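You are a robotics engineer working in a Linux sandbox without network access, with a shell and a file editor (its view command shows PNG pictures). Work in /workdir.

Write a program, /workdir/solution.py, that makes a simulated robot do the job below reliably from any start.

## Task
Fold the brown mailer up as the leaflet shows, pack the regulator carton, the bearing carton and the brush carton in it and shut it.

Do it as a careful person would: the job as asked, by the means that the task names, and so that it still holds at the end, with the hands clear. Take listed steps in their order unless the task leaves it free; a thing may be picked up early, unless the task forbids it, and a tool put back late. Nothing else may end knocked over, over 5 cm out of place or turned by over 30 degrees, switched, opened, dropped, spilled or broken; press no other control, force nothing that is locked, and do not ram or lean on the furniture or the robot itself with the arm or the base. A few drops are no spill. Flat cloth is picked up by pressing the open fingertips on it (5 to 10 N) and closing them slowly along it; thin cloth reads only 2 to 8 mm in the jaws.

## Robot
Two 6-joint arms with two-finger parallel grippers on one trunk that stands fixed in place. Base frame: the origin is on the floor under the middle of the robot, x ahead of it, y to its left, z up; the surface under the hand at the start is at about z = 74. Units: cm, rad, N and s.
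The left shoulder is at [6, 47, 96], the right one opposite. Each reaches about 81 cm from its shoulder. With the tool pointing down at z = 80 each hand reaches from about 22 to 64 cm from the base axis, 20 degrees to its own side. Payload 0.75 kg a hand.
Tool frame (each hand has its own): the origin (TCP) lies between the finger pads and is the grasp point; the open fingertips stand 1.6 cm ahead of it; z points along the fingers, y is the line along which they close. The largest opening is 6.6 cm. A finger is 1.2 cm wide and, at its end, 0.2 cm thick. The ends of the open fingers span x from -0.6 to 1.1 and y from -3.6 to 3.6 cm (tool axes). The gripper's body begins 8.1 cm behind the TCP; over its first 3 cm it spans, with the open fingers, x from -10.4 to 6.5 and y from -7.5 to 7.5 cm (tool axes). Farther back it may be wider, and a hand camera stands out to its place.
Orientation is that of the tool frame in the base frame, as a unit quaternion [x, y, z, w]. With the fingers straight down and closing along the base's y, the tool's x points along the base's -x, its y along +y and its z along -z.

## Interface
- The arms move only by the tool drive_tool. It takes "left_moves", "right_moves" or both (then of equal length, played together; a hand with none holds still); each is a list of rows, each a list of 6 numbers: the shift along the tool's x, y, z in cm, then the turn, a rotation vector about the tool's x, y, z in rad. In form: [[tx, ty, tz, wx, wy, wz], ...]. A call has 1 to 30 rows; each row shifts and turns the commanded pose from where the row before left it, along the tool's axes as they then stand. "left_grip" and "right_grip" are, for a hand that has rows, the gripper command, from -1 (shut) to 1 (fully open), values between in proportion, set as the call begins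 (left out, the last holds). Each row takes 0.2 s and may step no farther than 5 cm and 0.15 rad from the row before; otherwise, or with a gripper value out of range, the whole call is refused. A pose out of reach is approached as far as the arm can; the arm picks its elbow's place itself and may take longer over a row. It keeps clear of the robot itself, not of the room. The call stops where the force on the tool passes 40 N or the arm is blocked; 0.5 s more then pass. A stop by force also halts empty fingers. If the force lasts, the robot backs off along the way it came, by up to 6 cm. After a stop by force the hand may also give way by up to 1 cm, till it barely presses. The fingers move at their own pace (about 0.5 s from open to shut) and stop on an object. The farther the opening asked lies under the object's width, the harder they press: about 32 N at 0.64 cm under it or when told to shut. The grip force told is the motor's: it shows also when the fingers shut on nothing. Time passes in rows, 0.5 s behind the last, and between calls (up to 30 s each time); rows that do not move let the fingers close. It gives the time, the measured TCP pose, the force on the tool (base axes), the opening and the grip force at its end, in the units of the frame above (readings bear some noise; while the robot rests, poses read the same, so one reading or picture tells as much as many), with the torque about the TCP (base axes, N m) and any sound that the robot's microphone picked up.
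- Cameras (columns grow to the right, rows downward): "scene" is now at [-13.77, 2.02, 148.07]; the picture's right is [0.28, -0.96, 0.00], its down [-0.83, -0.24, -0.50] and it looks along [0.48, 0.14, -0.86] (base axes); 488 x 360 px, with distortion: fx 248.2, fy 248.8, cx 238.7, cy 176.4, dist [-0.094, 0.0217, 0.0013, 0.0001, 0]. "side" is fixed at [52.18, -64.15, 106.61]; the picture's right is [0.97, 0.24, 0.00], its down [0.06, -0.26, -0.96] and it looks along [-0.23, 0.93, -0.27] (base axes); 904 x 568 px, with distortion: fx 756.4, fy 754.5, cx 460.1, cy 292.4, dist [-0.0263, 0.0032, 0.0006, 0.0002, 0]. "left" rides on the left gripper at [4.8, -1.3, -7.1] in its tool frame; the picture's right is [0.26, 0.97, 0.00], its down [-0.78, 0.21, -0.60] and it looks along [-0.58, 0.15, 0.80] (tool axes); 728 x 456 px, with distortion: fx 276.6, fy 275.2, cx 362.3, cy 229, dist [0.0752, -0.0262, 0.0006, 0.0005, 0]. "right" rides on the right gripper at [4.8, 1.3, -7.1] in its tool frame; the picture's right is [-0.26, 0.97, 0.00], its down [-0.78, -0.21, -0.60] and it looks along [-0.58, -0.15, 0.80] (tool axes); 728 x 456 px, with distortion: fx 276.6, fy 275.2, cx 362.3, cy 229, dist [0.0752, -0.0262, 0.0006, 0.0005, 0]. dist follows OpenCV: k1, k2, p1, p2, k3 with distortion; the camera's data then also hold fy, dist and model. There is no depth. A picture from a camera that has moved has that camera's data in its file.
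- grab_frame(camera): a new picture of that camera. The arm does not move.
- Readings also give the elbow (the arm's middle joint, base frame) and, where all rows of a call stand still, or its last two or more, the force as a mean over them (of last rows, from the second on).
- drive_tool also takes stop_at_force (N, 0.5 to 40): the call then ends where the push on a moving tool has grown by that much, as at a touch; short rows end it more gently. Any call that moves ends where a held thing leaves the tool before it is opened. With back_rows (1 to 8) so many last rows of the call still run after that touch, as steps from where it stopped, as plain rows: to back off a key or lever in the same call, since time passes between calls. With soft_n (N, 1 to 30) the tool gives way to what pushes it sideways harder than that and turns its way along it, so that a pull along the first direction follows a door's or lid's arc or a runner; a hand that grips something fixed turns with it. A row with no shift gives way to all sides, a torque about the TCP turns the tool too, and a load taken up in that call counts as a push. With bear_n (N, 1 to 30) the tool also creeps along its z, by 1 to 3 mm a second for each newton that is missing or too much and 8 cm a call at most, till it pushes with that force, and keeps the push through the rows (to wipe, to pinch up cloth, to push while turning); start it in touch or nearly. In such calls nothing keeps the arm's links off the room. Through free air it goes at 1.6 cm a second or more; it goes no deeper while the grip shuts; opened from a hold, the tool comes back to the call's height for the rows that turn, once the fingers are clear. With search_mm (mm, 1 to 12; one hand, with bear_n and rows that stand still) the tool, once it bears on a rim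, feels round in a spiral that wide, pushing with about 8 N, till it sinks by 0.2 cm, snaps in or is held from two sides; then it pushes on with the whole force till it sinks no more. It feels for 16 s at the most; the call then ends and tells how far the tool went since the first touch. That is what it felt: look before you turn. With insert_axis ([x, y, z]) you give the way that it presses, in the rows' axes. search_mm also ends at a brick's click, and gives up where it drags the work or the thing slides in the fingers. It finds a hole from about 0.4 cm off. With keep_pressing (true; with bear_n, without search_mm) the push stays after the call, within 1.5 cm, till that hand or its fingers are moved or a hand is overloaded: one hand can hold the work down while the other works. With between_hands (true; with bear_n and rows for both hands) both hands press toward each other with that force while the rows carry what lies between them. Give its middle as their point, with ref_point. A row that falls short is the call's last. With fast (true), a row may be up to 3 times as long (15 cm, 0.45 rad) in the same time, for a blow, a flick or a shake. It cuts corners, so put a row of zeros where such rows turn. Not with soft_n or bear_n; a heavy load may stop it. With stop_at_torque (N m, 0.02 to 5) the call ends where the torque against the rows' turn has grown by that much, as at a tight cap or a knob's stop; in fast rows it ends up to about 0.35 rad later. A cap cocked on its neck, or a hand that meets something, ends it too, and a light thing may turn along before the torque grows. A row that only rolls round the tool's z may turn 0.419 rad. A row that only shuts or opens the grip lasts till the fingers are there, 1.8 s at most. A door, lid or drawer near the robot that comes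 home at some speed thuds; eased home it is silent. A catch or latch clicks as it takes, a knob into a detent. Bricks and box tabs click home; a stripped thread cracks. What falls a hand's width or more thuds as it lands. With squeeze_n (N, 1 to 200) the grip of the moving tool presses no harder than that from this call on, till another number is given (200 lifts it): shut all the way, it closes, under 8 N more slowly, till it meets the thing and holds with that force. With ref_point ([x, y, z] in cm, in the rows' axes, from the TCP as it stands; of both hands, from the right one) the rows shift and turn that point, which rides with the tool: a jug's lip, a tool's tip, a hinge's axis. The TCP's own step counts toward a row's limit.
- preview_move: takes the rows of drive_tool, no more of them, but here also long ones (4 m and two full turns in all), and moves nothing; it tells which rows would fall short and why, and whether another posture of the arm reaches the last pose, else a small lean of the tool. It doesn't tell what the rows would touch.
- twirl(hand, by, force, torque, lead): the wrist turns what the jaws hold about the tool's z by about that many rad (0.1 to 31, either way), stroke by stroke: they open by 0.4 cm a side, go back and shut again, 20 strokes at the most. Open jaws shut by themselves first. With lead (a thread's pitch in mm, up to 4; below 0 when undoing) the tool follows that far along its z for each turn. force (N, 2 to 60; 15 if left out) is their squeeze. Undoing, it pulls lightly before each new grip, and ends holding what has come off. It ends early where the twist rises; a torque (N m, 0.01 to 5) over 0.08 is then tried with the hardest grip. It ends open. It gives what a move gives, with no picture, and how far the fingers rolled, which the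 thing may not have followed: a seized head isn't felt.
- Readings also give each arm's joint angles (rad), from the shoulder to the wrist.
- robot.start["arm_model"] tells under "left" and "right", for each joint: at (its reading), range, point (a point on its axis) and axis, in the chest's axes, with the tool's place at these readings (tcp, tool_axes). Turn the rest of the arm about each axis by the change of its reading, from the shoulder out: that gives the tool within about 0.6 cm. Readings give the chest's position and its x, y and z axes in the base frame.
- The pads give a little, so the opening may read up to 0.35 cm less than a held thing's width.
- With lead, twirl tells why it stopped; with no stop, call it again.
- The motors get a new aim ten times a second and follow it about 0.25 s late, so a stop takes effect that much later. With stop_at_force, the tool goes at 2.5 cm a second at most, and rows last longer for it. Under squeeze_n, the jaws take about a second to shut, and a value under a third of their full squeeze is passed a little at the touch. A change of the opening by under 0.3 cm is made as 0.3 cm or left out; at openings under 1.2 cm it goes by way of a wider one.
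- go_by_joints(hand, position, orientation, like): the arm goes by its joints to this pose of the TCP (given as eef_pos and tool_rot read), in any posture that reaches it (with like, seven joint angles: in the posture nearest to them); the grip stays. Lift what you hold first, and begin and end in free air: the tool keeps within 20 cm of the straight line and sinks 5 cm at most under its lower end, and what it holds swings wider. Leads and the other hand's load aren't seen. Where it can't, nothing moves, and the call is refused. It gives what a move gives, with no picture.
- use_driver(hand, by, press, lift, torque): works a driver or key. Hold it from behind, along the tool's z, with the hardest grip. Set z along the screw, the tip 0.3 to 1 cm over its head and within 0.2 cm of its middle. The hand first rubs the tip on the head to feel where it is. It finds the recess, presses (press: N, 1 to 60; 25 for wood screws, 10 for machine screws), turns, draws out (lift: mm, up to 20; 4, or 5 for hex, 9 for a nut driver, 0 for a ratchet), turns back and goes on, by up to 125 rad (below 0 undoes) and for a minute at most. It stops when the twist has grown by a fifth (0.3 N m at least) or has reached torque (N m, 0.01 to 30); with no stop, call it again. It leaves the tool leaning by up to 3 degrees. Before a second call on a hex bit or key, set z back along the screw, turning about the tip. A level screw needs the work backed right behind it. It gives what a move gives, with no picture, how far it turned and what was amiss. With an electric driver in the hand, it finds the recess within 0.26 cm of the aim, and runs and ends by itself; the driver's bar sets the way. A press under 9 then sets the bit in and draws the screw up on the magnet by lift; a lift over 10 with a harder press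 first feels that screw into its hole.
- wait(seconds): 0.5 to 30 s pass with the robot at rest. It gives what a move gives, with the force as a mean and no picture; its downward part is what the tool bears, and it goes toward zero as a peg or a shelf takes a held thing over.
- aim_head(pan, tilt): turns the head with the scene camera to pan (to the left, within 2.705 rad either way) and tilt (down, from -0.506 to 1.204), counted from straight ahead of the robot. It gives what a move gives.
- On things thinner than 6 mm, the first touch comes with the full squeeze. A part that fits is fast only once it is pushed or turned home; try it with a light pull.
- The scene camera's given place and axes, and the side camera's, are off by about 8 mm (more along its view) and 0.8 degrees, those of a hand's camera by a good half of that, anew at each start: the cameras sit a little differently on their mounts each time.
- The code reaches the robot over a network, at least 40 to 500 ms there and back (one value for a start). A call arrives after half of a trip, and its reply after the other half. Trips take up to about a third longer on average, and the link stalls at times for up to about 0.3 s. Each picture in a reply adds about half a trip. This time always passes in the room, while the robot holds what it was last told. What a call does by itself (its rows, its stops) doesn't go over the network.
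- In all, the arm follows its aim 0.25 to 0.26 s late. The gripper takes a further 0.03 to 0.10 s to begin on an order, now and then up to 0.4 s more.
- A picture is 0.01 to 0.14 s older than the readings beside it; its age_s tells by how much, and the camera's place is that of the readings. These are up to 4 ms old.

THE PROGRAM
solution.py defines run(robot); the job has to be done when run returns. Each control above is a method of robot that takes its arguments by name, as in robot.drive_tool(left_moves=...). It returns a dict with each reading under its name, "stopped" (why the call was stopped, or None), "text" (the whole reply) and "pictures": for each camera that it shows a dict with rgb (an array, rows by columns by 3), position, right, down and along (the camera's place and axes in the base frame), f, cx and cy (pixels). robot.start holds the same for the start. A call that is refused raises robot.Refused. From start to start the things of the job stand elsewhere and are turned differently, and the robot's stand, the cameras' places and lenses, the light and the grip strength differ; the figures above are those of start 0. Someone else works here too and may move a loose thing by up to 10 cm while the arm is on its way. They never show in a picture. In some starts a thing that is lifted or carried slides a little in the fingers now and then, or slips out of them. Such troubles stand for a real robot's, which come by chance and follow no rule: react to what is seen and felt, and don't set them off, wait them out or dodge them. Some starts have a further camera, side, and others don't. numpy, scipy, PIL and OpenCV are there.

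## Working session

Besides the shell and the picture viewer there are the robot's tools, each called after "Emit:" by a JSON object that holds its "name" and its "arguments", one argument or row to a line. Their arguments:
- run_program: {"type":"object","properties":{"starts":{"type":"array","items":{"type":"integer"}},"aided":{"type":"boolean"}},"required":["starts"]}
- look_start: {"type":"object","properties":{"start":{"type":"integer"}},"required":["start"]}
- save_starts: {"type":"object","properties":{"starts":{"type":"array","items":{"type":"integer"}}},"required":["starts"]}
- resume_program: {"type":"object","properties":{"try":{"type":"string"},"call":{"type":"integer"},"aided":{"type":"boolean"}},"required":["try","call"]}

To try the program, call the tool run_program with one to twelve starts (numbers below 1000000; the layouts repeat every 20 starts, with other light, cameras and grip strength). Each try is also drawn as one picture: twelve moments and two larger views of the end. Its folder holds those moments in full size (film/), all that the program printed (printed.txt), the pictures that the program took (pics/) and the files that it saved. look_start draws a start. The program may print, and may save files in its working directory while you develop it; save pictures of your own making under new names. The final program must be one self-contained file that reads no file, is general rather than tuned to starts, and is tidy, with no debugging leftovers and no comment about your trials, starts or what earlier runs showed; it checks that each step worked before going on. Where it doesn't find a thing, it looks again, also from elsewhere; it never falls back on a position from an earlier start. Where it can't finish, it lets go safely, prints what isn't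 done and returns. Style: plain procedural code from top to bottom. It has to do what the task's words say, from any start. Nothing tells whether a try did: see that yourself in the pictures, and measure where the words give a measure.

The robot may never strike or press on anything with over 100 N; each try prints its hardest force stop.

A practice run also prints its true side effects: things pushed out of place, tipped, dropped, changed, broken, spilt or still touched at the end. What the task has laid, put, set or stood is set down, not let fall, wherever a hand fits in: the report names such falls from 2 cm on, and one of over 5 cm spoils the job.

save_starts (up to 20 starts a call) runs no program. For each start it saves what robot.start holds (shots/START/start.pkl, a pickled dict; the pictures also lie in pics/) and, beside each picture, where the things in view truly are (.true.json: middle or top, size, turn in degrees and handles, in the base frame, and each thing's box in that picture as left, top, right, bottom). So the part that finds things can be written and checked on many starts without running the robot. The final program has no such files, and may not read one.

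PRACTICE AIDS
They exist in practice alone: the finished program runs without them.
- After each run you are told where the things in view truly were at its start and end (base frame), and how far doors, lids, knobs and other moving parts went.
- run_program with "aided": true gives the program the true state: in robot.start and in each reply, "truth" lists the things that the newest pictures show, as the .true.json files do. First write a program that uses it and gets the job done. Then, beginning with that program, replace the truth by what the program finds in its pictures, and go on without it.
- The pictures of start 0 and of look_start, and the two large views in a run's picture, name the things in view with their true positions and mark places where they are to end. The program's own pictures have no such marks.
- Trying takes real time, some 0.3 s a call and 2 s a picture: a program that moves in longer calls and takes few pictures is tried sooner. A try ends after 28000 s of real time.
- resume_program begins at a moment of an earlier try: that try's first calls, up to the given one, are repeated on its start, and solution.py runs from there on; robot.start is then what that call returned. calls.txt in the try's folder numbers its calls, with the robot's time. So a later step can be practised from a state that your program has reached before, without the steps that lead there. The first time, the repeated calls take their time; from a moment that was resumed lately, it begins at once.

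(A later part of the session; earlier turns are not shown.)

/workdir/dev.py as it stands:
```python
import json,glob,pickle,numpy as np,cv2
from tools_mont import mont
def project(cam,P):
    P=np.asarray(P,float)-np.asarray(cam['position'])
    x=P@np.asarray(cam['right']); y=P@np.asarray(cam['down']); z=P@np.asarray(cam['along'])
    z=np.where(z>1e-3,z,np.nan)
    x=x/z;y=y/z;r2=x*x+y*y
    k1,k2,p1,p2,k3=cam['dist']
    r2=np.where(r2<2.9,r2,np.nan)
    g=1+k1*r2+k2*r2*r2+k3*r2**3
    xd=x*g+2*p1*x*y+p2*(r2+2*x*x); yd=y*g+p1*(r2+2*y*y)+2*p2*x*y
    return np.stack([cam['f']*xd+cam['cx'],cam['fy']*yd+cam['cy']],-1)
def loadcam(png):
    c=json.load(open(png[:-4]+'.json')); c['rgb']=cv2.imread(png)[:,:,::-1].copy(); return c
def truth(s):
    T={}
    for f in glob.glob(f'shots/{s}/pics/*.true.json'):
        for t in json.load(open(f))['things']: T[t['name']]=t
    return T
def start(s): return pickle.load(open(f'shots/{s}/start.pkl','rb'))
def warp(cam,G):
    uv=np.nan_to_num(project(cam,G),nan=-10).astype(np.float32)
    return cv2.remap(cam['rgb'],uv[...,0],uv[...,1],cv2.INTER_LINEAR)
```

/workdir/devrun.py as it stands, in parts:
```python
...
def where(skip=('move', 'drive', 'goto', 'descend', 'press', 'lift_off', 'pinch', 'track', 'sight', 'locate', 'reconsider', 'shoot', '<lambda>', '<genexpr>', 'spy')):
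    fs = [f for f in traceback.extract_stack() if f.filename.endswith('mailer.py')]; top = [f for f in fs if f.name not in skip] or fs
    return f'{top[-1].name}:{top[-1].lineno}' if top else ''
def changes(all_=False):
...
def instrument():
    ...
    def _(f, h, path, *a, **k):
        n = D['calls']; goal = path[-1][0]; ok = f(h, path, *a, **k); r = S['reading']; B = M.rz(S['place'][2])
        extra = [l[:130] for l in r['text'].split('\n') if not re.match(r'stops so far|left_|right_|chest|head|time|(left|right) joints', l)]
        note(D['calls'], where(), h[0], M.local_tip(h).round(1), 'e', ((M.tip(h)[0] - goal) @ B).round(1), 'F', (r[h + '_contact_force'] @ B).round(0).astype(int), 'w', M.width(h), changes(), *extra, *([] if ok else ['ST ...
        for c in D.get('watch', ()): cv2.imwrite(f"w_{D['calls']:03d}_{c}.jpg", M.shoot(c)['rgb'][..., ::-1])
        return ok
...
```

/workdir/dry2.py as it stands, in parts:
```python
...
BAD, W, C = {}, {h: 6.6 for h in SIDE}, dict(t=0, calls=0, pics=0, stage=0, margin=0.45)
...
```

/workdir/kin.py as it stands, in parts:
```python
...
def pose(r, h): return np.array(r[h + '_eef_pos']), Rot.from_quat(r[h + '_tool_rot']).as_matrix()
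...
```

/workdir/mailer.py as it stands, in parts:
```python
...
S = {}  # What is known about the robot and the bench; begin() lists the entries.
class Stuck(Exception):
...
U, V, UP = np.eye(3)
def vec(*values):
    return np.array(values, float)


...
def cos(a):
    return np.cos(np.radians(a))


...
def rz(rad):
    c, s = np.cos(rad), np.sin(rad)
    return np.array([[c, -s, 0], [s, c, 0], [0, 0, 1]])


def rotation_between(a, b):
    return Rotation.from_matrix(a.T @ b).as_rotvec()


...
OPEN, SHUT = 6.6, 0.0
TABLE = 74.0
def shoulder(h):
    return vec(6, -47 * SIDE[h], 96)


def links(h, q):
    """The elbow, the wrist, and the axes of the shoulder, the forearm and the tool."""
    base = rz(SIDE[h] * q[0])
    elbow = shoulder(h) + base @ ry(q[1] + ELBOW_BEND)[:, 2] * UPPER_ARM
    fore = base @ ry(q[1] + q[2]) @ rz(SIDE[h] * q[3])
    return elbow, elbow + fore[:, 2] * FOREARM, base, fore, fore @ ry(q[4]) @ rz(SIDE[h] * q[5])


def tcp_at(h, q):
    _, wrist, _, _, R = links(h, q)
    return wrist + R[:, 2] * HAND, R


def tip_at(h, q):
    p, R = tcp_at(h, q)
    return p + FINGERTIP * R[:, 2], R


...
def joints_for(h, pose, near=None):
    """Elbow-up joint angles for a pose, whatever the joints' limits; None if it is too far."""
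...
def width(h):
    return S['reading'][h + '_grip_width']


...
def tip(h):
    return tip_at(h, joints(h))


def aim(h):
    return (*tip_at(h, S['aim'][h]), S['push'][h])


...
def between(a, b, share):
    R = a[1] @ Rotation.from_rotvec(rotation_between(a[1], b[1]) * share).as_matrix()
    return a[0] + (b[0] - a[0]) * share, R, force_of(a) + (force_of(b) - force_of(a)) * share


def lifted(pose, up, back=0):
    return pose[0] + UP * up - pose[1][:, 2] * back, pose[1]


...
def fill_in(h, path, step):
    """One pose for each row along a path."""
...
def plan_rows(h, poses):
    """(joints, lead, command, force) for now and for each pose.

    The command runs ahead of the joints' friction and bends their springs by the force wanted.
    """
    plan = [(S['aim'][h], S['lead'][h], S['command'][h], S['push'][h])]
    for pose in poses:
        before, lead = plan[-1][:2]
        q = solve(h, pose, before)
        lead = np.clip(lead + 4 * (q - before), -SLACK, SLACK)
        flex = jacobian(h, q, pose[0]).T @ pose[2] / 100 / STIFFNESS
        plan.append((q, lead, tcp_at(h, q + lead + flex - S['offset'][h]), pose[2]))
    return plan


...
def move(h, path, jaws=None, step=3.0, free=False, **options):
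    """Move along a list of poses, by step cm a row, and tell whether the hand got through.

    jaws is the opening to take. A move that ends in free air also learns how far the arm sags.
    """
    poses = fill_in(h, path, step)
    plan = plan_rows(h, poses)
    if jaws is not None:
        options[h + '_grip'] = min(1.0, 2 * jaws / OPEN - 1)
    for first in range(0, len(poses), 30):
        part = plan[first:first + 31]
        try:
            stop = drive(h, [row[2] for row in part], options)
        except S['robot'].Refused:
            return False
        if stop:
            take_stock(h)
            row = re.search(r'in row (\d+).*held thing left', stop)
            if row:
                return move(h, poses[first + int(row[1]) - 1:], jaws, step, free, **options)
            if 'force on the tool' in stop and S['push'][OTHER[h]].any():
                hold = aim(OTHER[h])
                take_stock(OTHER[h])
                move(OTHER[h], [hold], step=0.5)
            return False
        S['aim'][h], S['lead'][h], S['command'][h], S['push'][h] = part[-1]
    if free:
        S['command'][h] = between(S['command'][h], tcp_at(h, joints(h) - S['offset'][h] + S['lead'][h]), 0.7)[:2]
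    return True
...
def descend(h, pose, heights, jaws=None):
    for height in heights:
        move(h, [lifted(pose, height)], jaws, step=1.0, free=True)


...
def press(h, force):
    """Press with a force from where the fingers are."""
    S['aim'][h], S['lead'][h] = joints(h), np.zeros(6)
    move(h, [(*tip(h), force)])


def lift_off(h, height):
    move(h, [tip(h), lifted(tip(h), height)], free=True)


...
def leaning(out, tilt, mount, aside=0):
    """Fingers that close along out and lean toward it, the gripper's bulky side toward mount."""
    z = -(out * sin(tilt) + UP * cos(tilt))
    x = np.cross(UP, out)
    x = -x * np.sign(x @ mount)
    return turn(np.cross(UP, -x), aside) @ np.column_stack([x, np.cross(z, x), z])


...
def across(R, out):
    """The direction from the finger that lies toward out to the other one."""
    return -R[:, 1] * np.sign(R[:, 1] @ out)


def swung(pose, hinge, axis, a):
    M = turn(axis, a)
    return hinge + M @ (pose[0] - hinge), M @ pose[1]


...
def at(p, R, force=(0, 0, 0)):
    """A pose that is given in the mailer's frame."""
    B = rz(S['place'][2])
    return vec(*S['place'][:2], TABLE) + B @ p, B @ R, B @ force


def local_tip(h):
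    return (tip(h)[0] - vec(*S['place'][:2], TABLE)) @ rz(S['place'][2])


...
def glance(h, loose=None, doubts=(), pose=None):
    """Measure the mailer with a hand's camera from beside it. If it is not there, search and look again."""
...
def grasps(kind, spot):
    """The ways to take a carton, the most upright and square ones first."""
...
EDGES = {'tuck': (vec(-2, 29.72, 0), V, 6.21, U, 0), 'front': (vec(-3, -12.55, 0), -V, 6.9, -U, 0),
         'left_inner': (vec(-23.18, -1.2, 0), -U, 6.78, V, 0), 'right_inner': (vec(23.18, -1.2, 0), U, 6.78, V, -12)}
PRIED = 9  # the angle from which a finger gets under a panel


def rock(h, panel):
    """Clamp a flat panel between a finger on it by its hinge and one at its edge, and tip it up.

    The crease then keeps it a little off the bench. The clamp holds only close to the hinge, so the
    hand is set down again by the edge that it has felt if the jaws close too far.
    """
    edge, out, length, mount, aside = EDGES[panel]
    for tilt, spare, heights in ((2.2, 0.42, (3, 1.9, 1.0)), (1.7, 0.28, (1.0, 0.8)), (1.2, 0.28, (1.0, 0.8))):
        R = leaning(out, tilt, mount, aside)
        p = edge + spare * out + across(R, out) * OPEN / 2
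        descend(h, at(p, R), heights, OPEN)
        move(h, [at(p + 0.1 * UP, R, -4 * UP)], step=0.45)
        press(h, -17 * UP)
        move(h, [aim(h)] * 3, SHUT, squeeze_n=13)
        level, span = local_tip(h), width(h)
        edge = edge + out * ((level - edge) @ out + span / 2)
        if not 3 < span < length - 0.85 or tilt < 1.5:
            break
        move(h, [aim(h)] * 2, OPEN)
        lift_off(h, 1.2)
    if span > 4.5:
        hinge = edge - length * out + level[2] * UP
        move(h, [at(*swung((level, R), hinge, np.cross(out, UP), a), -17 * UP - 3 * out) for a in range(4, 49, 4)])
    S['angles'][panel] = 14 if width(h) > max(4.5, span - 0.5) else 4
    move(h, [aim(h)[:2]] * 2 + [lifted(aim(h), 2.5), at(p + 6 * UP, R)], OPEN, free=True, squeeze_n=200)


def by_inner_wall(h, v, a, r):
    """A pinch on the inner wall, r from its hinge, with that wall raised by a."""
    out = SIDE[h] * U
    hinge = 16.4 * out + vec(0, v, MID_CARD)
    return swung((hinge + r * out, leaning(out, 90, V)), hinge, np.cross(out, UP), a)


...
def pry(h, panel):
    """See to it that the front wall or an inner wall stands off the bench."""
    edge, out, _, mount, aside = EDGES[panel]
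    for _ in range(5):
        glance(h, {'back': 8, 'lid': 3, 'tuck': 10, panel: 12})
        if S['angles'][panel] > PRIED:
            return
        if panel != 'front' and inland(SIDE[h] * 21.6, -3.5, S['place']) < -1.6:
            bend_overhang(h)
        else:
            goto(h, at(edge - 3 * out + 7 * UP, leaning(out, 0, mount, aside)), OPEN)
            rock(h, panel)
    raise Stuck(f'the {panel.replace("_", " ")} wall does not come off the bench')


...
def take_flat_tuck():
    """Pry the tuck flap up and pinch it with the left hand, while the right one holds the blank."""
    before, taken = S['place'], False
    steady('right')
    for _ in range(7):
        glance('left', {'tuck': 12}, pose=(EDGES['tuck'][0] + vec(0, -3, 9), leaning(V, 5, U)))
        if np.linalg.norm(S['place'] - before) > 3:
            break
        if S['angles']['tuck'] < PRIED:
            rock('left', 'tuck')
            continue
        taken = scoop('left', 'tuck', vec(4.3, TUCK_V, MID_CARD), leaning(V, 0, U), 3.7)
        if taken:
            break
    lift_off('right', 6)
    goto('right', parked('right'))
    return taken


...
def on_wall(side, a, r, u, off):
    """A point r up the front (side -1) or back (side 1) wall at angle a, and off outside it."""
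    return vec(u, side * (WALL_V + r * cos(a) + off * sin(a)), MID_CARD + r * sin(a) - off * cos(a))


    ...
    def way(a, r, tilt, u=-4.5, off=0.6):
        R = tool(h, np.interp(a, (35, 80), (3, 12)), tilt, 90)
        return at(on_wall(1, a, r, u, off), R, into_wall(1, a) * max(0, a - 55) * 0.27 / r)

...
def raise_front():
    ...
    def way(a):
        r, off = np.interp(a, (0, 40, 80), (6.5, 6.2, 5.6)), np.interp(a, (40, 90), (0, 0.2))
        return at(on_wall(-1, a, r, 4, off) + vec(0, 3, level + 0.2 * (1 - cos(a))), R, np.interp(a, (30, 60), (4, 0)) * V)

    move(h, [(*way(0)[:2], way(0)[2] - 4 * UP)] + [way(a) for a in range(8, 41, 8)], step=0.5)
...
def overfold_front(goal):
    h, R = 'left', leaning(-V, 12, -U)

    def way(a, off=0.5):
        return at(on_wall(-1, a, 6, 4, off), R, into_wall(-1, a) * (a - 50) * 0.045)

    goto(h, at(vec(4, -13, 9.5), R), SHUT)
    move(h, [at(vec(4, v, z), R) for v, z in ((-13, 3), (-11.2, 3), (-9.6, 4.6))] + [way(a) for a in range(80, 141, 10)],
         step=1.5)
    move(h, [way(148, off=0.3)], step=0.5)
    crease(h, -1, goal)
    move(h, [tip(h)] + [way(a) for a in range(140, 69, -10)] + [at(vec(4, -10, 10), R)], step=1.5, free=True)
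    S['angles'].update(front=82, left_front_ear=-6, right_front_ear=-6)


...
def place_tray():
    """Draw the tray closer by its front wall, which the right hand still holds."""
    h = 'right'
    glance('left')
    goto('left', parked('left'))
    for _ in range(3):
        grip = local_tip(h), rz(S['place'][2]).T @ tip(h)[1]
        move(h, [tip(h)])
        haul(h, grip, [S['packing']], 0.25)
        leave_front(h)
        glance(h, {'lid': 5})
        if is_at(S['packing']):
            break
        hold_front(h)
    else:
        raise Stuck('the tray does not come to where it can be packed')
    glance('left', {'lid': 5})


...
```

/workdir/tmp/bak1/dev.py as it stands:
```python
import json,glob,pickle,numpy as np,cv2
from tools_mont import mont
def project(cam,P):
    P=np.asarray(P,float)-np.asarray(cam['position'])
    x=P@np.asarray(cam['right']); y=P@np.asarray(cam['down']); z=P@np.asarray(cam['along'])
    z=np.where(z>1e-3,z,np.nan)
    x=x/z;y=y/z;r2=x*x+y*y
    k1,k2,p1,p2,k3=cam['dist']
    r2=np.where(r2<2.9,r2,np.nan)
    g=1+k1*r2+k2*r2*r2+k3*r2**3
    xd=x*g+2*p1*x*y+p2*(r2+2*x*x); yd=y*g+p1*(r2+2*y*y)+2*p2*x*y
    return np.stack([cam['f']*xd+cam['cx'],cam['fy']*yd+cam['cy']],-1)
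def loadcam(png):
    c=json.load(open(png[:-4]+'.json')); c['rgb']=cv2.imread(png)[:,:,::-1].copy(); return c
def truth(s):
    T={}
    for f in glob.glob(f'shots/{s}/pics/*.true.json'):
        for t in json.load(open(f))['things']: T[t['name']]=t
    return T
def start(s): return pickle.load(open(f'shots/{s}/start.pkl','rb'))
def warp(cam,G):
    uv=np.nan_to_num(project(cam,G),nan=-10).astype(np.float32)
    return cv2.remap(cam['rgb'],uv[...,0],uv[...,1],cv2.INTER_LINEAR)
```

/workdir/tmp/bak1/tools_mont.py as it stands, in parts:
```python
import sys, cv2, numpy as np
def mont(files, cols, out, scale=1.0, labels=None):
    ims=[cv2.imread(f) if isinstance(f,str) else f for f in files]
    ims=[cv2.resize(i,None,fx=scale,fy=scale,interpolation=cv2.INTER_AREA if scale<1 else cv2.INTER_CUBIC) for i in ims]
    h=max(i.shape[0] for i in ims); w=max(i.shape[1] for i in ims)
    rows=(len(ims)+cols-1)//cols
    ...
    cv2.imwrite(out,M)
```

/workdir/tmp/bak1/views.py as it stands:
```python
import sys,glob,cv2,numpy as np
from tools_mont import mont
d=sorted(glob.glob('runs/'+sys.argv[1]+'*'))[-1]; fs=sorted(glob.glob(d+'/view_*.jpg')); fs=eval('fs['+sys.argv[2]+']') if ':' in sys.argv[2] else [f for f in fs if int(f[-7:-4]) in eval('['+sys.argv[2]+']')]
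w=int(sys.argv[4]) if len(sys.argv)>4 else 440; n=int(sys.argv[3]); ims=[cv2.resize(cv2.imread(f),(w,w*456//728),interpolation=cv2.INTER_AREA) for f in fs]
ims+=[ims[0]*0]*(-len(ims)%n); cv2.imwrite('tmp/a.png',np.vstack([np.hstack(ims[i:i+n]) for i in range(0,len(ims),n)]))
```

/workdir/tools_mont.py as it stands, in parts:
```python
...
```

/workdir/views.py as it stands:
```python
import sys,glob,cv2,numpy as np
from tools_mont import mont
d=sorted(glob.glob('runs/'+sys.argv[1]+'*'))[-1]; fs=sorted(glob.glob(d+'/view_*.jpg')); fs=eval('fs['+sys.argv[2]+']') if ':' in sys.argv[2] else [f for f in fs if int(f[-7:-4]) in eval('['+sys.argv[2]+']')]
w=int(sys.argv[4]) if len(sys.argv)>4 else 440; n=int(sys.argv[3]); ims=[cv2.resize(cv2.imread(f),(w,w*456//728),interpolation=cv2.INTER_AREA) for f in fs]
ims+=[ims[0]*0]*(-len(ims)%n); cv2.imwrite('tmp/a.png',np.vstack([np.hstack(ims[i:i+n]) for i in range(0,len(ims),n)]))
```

```bash
cd /workdir && cat dry2.py | cut -c1-260 | head -70; python - <<'E'
import pickle,numpy as np,sys
import mailer as M
from mailer import *
s,d=pickle.load(open('runs/065_start2/mk_14.pkl','rb')); S.update(s)
job=next(grasps('brush',vec(56.79,2.1,np.radians(253.38))))
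print({k:v for k,v in job.items() if k!='pose'})
for up in (0,2,4.6):
    q=joints_for('left',lifted(job['pose'],up)); print(up,q.round(2),np.linalg.norm(links('left',q)[1]-shoulder('left')).round(1))
print(S['offset'])
E
```

```text
"""Geometric dry run of mailer.py: python dry2.py START"""
import sys, pickle, traceback, numpy as np
import mailer as M
from mailer import S, SIDE, vec, rz, Rotation
from dev import start, truth
from scipy.spatial import cKDTree
def hexa(a, b, n=0.7):
    out = []
    for t in np.linspace(0, 1, max(2, int(abs(a[4]-b[4])/n)+2)):
        x0, x1, y0, y1, z = np.array(a)*(1-t)+np.array(b)*t
        X, Y = np.meshgrid(np.linspace(x0, x1, max(2, int(abs(x1-x0)/n)+2)), np.linspace(y0, y1, max(2, int(abs(y1-y0)/n)+2))); k = np.ones(X.shape, bool)
        if 0 < t < 1: k[1:-1, 1:-1] = False
        out.append(np.c_[X[k], Y[k], np.full(k.sum(), z)])
    return np.vstack(out)
FING = np.vstack([hexa((-.6, .6, 0, .2, 1.6), (-2.6, 3.0, 0.1, 2.5, -3.7), .5), hexa((-2.6, 3.0, .1, 2.5, -3.7), (-2.6, 3.0, .1, 2.5, -8), .8)])
BODY = np.vstack([hexa((-3.5, 3.5, -7.5, 7.5, -8), (-3.5, 3.5, -7.5, 7.5, -10.5)), hexa((3.5, 6.5, -2.8, 2.8, -8), (3.5, 6.5, -2.8, 2.8, -10)), hexa((-12, -4, -2.7, 2.7, -9.3), (-12, -4, -2.7, 2.7, -14)), hexa((-3, 3, -3, 3, -10.5), (-3, 3, -3, 3, -22), 1.2)])
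def cloud(p, R, w):
    F = np.vstack([FING+[0, w/2, 0], (FING+[0, w/2, 0])*[1, -1, 1]]); return F@R.T+p, BODY@R.T+p
def pdist(P, name):
    R, t = M.placed(name, S['place'], S['angles']); Q = (P-t)@R; A = np.array(M.PANELS[name][3], float); B = np.roll(A, -1, 0); D = B-A
    d = Q[:, None, :2]-A; k = np.clip((d*D).sum(-1)/((D*D).sum(-1)+1e-9), 0, 1); e = np.linalg.norm(d-k[..., None]*D, axis=-1).min(1)
    cr = ((A[:, 1] > Q[:, None, 1]) != (B[:, 1] > Q[:, None, 1])) & (d[..., 0] < D[:, 0]*d[..., 1]/np.where(D[:, 1] == 0, 1e-9, D[:, 1])); e[cr.sum(1) % 2 == 1] = 0
    return np.hypot(e, Q[:, 2]-0.15).min()-0.15
BAD, W, C = {}, {h: 6.6 for h in SIDE}, dict(t=0, calls=0, pics=0, stage=0, margin=0.45)
def callers(): return [f.name for f in traceback.extract_stack() if f.filename.endswith('mailer.py')][::-1]
def move(h, path, jaws=None, step=3.0, free=False, **o):
    plan = M.plan_rows(h, M.fill_in(h, path, step)); st = callers(); C['t'] += 0.2 * len(plan) + 0.7; C['calls'] += 1; worst = {}
    def low(k, v): worst[h[0] + k] = min(worst.get(h[0] + k, 99), v)
    for a, b in zip(plan, plan[1:]):
        if np.linalg.norm(a[2][0] - b[2][0]) > 5 or np.linalg.norm(M.rotation_between(a[2][1], b[2][1])) > 0.15: print('!!! ROW TOO LONG', st[:2])
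    if jaws is not None: W[h] = jaws or {'rock': 6.1, 'roll_side': 0.85, 'pinch': 0.2}.get(st[0], W[h] if st[0] == 'put' else M.CARTONS[C['kind']][1] - 0.1 if st[0] == 'pick' else 0)
    other = cKDTree(np.vstack(cloud(*M.tcp_at(M.OTHER[h], S['aim'][M.OTHER[h]]), W[M.OTHER[h]])))
    for q, *_ in plan[1::2] + plan[-1:]:
        F, B = cloud(*M.tcp_at(h, q), W[h]); A = np.vstack([F, B]); e, w = M.links(h, q)[:2]
        low(':reach', 60.6 - np.linalg.norm(w - M.shoulder(h))); low(':q5', abs(q[4]) * 5); low(':table', B[:, 2].min() - 76); low(':hands', other.query(A, distance_upper_bound=5)[0].min())
        low(':beam', np.hypot(np.maximum(A[:, 0] - 17.7, 0), np.maximum(A[:, 2] - 83.3, 0)).min())
        ring = np.array([(3.2*np.cos(t), 3.2*np.sin(t), -1) for t in np.arange(0, 6.2, 0.8)] + [(0, 0, -3.4)]); Q = np.vstack([A[::5], (np.linspace(w, e, 9)[:, None] + ring).reshape(-1, 3)]); H = M.value_at(Q, S['heights'])
        if (H > 3).any(): low(':stand', ((Q[:, 2] - 74 - H)[H > 3]).min() / 2.4 - 1)
        for name in M.PANELS:
            if M.rim_points(name, S['place'], S['angles'])[:, 2].max() > 74.5 and (st[0] in ('goto', 'travel') or st[0] in ('put', 'pack', 'pick', 'rock')):
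                low('b:' + name, pdist(B, name))
                if st[0] in ('goto', 'travel'): low('f:' + name, pdist(F, name))
    for k, v in worst.items():
        if v < C['margin']: d = BAD.setdefault((C['stage'], '<'.join(st[:2])), {}); d[k] = min(d.get(k, 9), round(float(v), 1))
    S['aim'][h], S['lead'][h], S['command'][h], S['push'][h] = plan[-1]; q = S['aim'][h] - S['offset'][h]; p, R = M.tcp_at(h, q)
    if st[0] == 'roll_side' and o.get('squeeze_n') == 8: S['clicks'] = 2
    S['reading'] = {**S['reading'], h + '_eef_pos': p, h + '_tool_rot': Rotation.from_matrix(R).as_quat(), h + '_joint angles': np.insert(q, 2, 0), h + '_grip_width': W[h]}
    return True
class Robot:
    Refused = KeyError
    def grab_frame(s, camera): C['pics'] += 1; return {'pictures': {camera: s.start['pictures']['scene']}}
def patch(n):
    T = truth(n); robot = Robot(); robot.start = start(n); M.begin(robot); pick = M.pick; place = lambda t: vec(*t['centre'][:2], np.radians(t['yaw']))
    M.move = move; M.locate = lambda *a: True; M.reconsider = lambda *a: False; M.seen_in_tray = lambda *a: 9
    M.find_mailer = lambda pic, span: (1, place(T['brown mailer']) if span == 180 else S['place'])
    M.find_carton = lambda pic, kind, near: (1, near if near is not None else S['cartons'].get(kind, place(T[kind + ' carton'])))
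    M.pick = lambda kind, job: (C.update(kind=kind), pick(kind, job))[1]
    M.chart_things = lambda pic, inland: (lambda H: H * ((inland > 2) | (H > 3)))(np.load(f'tmp/relief_{n}.npy'))
if __name__ == '__main__':
    n = int(sys.argv[1]); patch(n % 20); first = 0
    if len(sys.argv) > 2:
        s, _ = pickle.load(open(sys.argv[2], 'rb')); S.update(s); first = int(sys.argv[2][-6:-4]); C['margin'] = 1.2; W.update({h: M.width(h) for h in SIDE})
    try:
        for C['stage'] in range(first, int(sys.argv[3]) if len(sys.argv) > 3 else len(M.STEPS)): M.STEPS[C['stage']][1]()
    except Exception as e: print('FAILED', [(f.name, f.lineno) for f in traceback.extract_tb(e.__traceback__)][1:], repr(e))
    for k, v in BAD.items(): print('  ', *k, ' '.join(f'{a}={b}' for a, b in v.items()))
    print('time', round(C['t']), 'calls', C['calls'], 'pics', C['pics'])
{'hand': 'left', 'lean': 30, 'mount': 1, 'tilt': -8, 'height': np.float64(74.9), 'along': np.float64(0.35000000000000003)}
0 [0.63 1.14 0.76 0.41 0.83 2.04] 58.2
2 [0.63 1.1  0.76 0.4  0.86 2.05] 58.2
4.6 [0.63 1.06 0.76 0.39 0.9  2.08] 58.2
{'left': array([ 0.00653964, -0.00264323,  0.00185642, -0.03104966,  0.00989321,
       -0.04347558]), 'right': array([ 0.00133702, -0.00556834,  0.00241402,  0.01854323, -0.01699363,
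        0.0442881 ])}
```

```bash
cd /workdir && python views.py 065_start2 "47,49,54,53" 2 600
```

```text
(no output)
```

View /workdir/tmp/a.png

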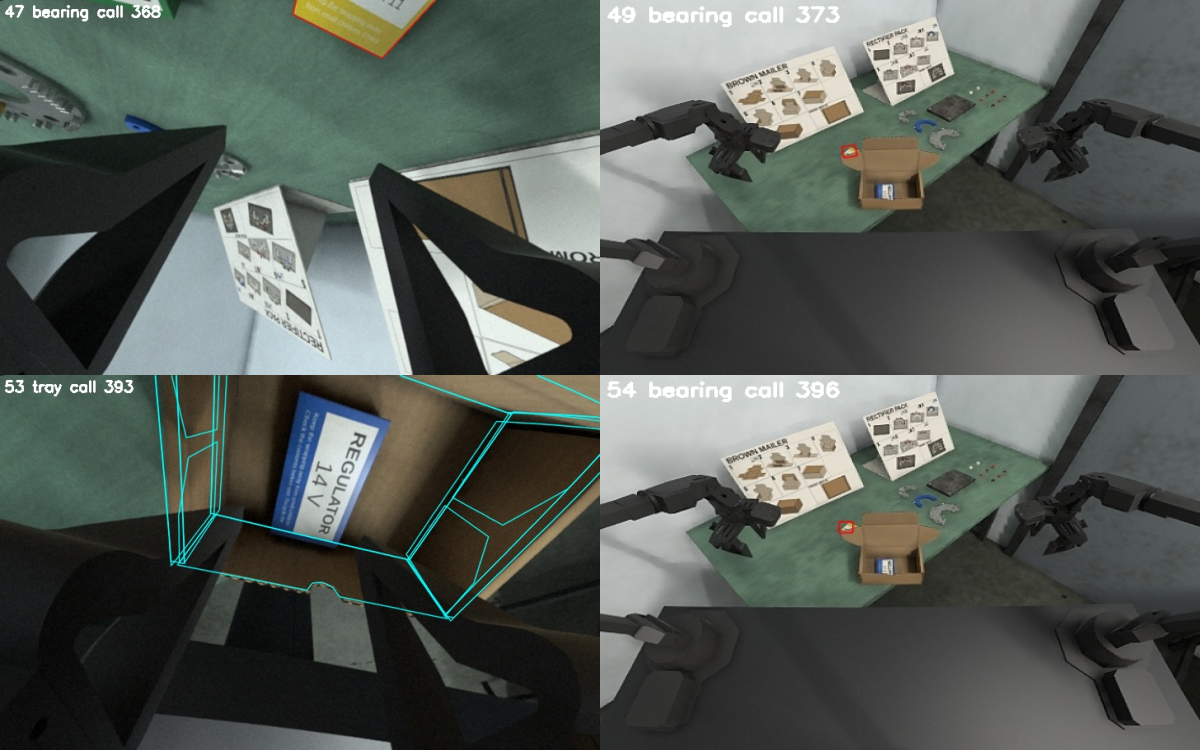

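```bash
cd /workdir
python - <<'E'
s=open('mailer.py').read()
a=s.index('def rock(h, panel):'); b=s.index('def by_inner_wall')
s=s[:a]+'''def straddle(h, panel, spare):
    """Stand one open finger on the bench, spare off a panel's edge, and tip the other one onto the panel.

    The moment on the wrist tells which of them bears. Tells whether they stand on different levels.
    """
    edge, out, _, mount, aside = EDGES[panel]
    R, axis = leaning(out, 4.2, mount, aside), np.cross(out, UP)
    p = edge + spare * out + across(R, out) * OPEN / 2
    descend(h, at(p, R), (3, 1.9, 1.1) if local_tip(h)[2] > 3 else (1.3, 1.1), OPEN)
    move(h, [at(p + 0.2 * UP, R, -4 * UP)], step=0.45)
    press(h, -19 * UP)
    stance = local_pose(h)
    for a in np.arange(0.55, 3.4, 0.55):
        move(h, [at(*swung(stance, stance[0] - across(R, out) * OPEN / 2, axis, a), -19 * UP)])
        if S['reading'][h + '_moment'] @ rz(S['place'][2]) @ axis < -0.33:
            return True
    lift_off(h, 1.2)
    return False


def rock(h, panel, spare):
    """Clamp a flat panel between a finger on it by its hinge and one at its edge, and tip it up.

    The crease then keeps it a little off the bench. The clamp holds only close to the hinge, so
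    this gives back a better spare for another try, from the edge that the fingers have felt.
    """
    edge, out, length, _, _ = EDGES[panel]
    for spare in spare + vec(0, 0.4, 0.8):
        if straddle(h, panel, spare):
            break
    else:
        return spare - 0.8
    move(h, [aim(h)] * 3, SHUT, squeeze_n=16)
    stance, span = local_pose(h), width(h)
    if span > 4.5:
        hinge = stance[0] + out * (span / 2 - length)
        move(h, [at(*swung(stance, hinge, np.cross(out, UP), a), -19 * UP - 3 * out) for a in range(4, 49, 4)])
    S['angles'][panel] = 14 if width(h) > max(4.5, span - 0.5) else 4
    move(h, [aim(h)[:2]] * 2 + [lifted(aim(h), 2.5), at(stance[0] + 6 * UP, stance[1])], OPEN, free=True, squeeze_n=200)
    return spare + (span - OPEN + 0.4 if span > 4.5 else 0.3)


'''+s[b:]
s=s.replace('''    edge, out, _, mount, aside = EDGES[panel]
    for _ in range(5):
        glance(h, {'back': 8, 'lid': 3, 'tuck': 10, panel: 12})''','''    (edge, out, _, mount, aside), spare = EDGES[panel], SPARE
    for _ in range(6):
        glance(h, {'back': 8, 'lid': 3, 'tuck': 10, panel: 12})''')
s=s.replace("            rock(h, panel)\n","            spare = rock(h, panel, spare)\n")
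s=s.replace("    before, taken = S['place'], False\n","    before, spare, taken = S['place'], SPARE, False\n").replace("            rock('left', 'tuck')\n","            spare = rock('left', 'tuck', spare)\n")
s=s.replace("PRIED = 9  # the angle from which a finger gets under a panel\n","SPARE = 0.25  # how far off a panel's edge a finger comes down\nPRIED = 9  # the angle from which a finger gets under a panel\n")
s=s.replace('''def local_tip(h):
    return (tip(h)[0] - vec(*S['place'][:2], TABLE)) @ rz(S['place'][2])
''','''def local_pose(h):
    (p, R), B = tip(h), rz(S['place'][2])
    return (p - vec(*S['place'][:2], TABLE)) @ B, B.T @ R


def local_tip(h):
    return local_pose(h)[0]
''')
s=s.replace("        grip = local_tip(h), rz(S['place'][2]).T @ tip(h)[1]\n","        grip = local_pose(h)\n")
s=s.replace('''    """(joints, lead, command, force) for now and for each pose.
''','''    """(joints, lead, command, force) for now and for each row that leads through these poses.
''')
s=s.replace('''        before, lead = plan[-1][:2]
''','''        before, lead, last, _ = plan[-1]
''')
s=s.replace('''        plan.append((q, lead, tcp_at(h, q + lead + flex - S['offset'][h]), pose[2]))
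''','''        command = tcp_at(h, q + lead + flex - S['offset'][h])
        count = 1 + int(max(np.linalg.norm(command[0] - last[0]) / 4.9,
                            np.linalg.norm(rotation_between(last[1], command[1])) / 0.147))
        plan += [(q, lead, between(last, command, (i + 1) / count)[:2], pose[2]) for i in range(count)]
''')
s=s.replace('''    poses = fill_in(h, path, step)
    plan = plan_rows(h, poses)
''','''    plan = plan_rows(h, fill_in(h, path, step))
''').replace("    for first in range(0, len(poses), 30):\n","    for first in range(0, len(plan) - 1, 30):\n")
s=s.replace('''                return move(h, poses[first + int(row[1]) - 1:], jaws, step, free, **options)
''','''                rest = [(*tip_at(h, q), force) for q, _, _, force in plan[first + int(row[1]):]]
                return move(h, rest, jaws, step, free, **options)
''')
s=s.replace('''        return at(on_wall(-1, a, r, 4, off) + vec(0, 3, level + 0.2 * (1 - cos(a))), R, np.interp(a, (30, 60), (4, 0)) * V)
''','''        p = on_wall(-1, a, r, 4, off) + vec(0, 3, level + 0.2 * (1 - cos(a)))
        return at(p, R, np.interp(a, (30, 60), (4, 0)) * V)
''')
s=s.replace('''    move(h, [at(vec(4, v, z), R) for v, z in ((-13, 3), (-11.2, 3), (-9.6, 4.6))] + [way(a) for a in range(80, 141, 10)],
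         step=1.5)
''','''    move(h, [at(vec(4, v, z), R) for v, z in ((-13, 3), (-11.2, 3), (-9.6, 4.6))]
         + [way(a) for a in range(80, 141, 10)], step=1.5)
''')
open('mailer.py','w').write(s)
d=open('dry2.py').read()
d=d.replace("h + '_grip_width': W[h]}","h + '_grip_width': W[h], h + '_moment': M.tcp_at(h, q)[1][:, 0] * 0 + C.get('moment', 0)}").replace("    M.move = move;","    straddle = M.straddle; M.straddle = lambda h, panel, spare: (C.update(moment=-rz(S['place'][2]) @ np.cross(M.EDGES[panel][1], M.UP)), straddle(h, panel, spare))[1]\n    M.move = move;")
open('dry2.py','w').write(d)
d=open('devrun.py').read()
d=d.replace("'w', M.width(h), changes(),","'w', M.width(h), *(('M', (r[h + '_moment'] @ B)[:2]) if 'straddle' in where() else ()), changes(),")
open('devrun.py','w').write(d)
E
awk 'length>120{print FILENAME": "FNR}' mailer.py; cat > solution.py <<'E'
import sys
sys.path.insert(0, '/workdir')
import devrun
def run(robot):
    devrun.run(robot)
E
(python dry2.py 4 & python dry2.py 9; wait) 2>&1 | cut -c1-200
```

```text
   3 place_blank l:hands=0.2
   4 bend_overhang<pry l:table=-2.9
   4 pinch<bend_overhang l:table=-1.9
   7 push_ear<fold_ears l:table=0.4
   8 push_ear<fold_ears r:table=0.4
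   12 put<pack rb:tuck=0.1
   12 pack<<lambda> rb:tuck=0.1
   13 put<pack rb:tuck=0.1
   13 pack<<lambda> rb:tuck=0.1
   14 put<pack rb:tuck=0.2
   14 pack<<lambda> rb:tuck=0.2
   17 dip_lid<shut_lid r:table=-0.1
time 959 calls 366 pics 51
   3 place_blank l:hands=0.2
   4 bend_overhang<pry r:table=-2.9
   4 pinch<bend_overhang r:table=-1.9
   7 push_ear<fold_ears l:table=0.4
   8 push_ear<fold_ears r:table=0.4
   12 travel<put rf:right_wing=-0.0
   12 put<pack rb:tuck=-0.1
   12 pack<<lambda> rb:tuck=-0.1
   13 put<pack lb:tuck=-0.1
   13 pack<<lambda> lb:tuck=-0.1
   14 descend<pick l:table=0.2
   14 pick<pack l:table=0.2
   14 put<pack lb:tuck=-0.1
   14 pack<<lambda> lb:tuck=-0.1
   17 dip_lid<shut_lid r:table=-0.1
time 1030 calls 382 pics 50
```

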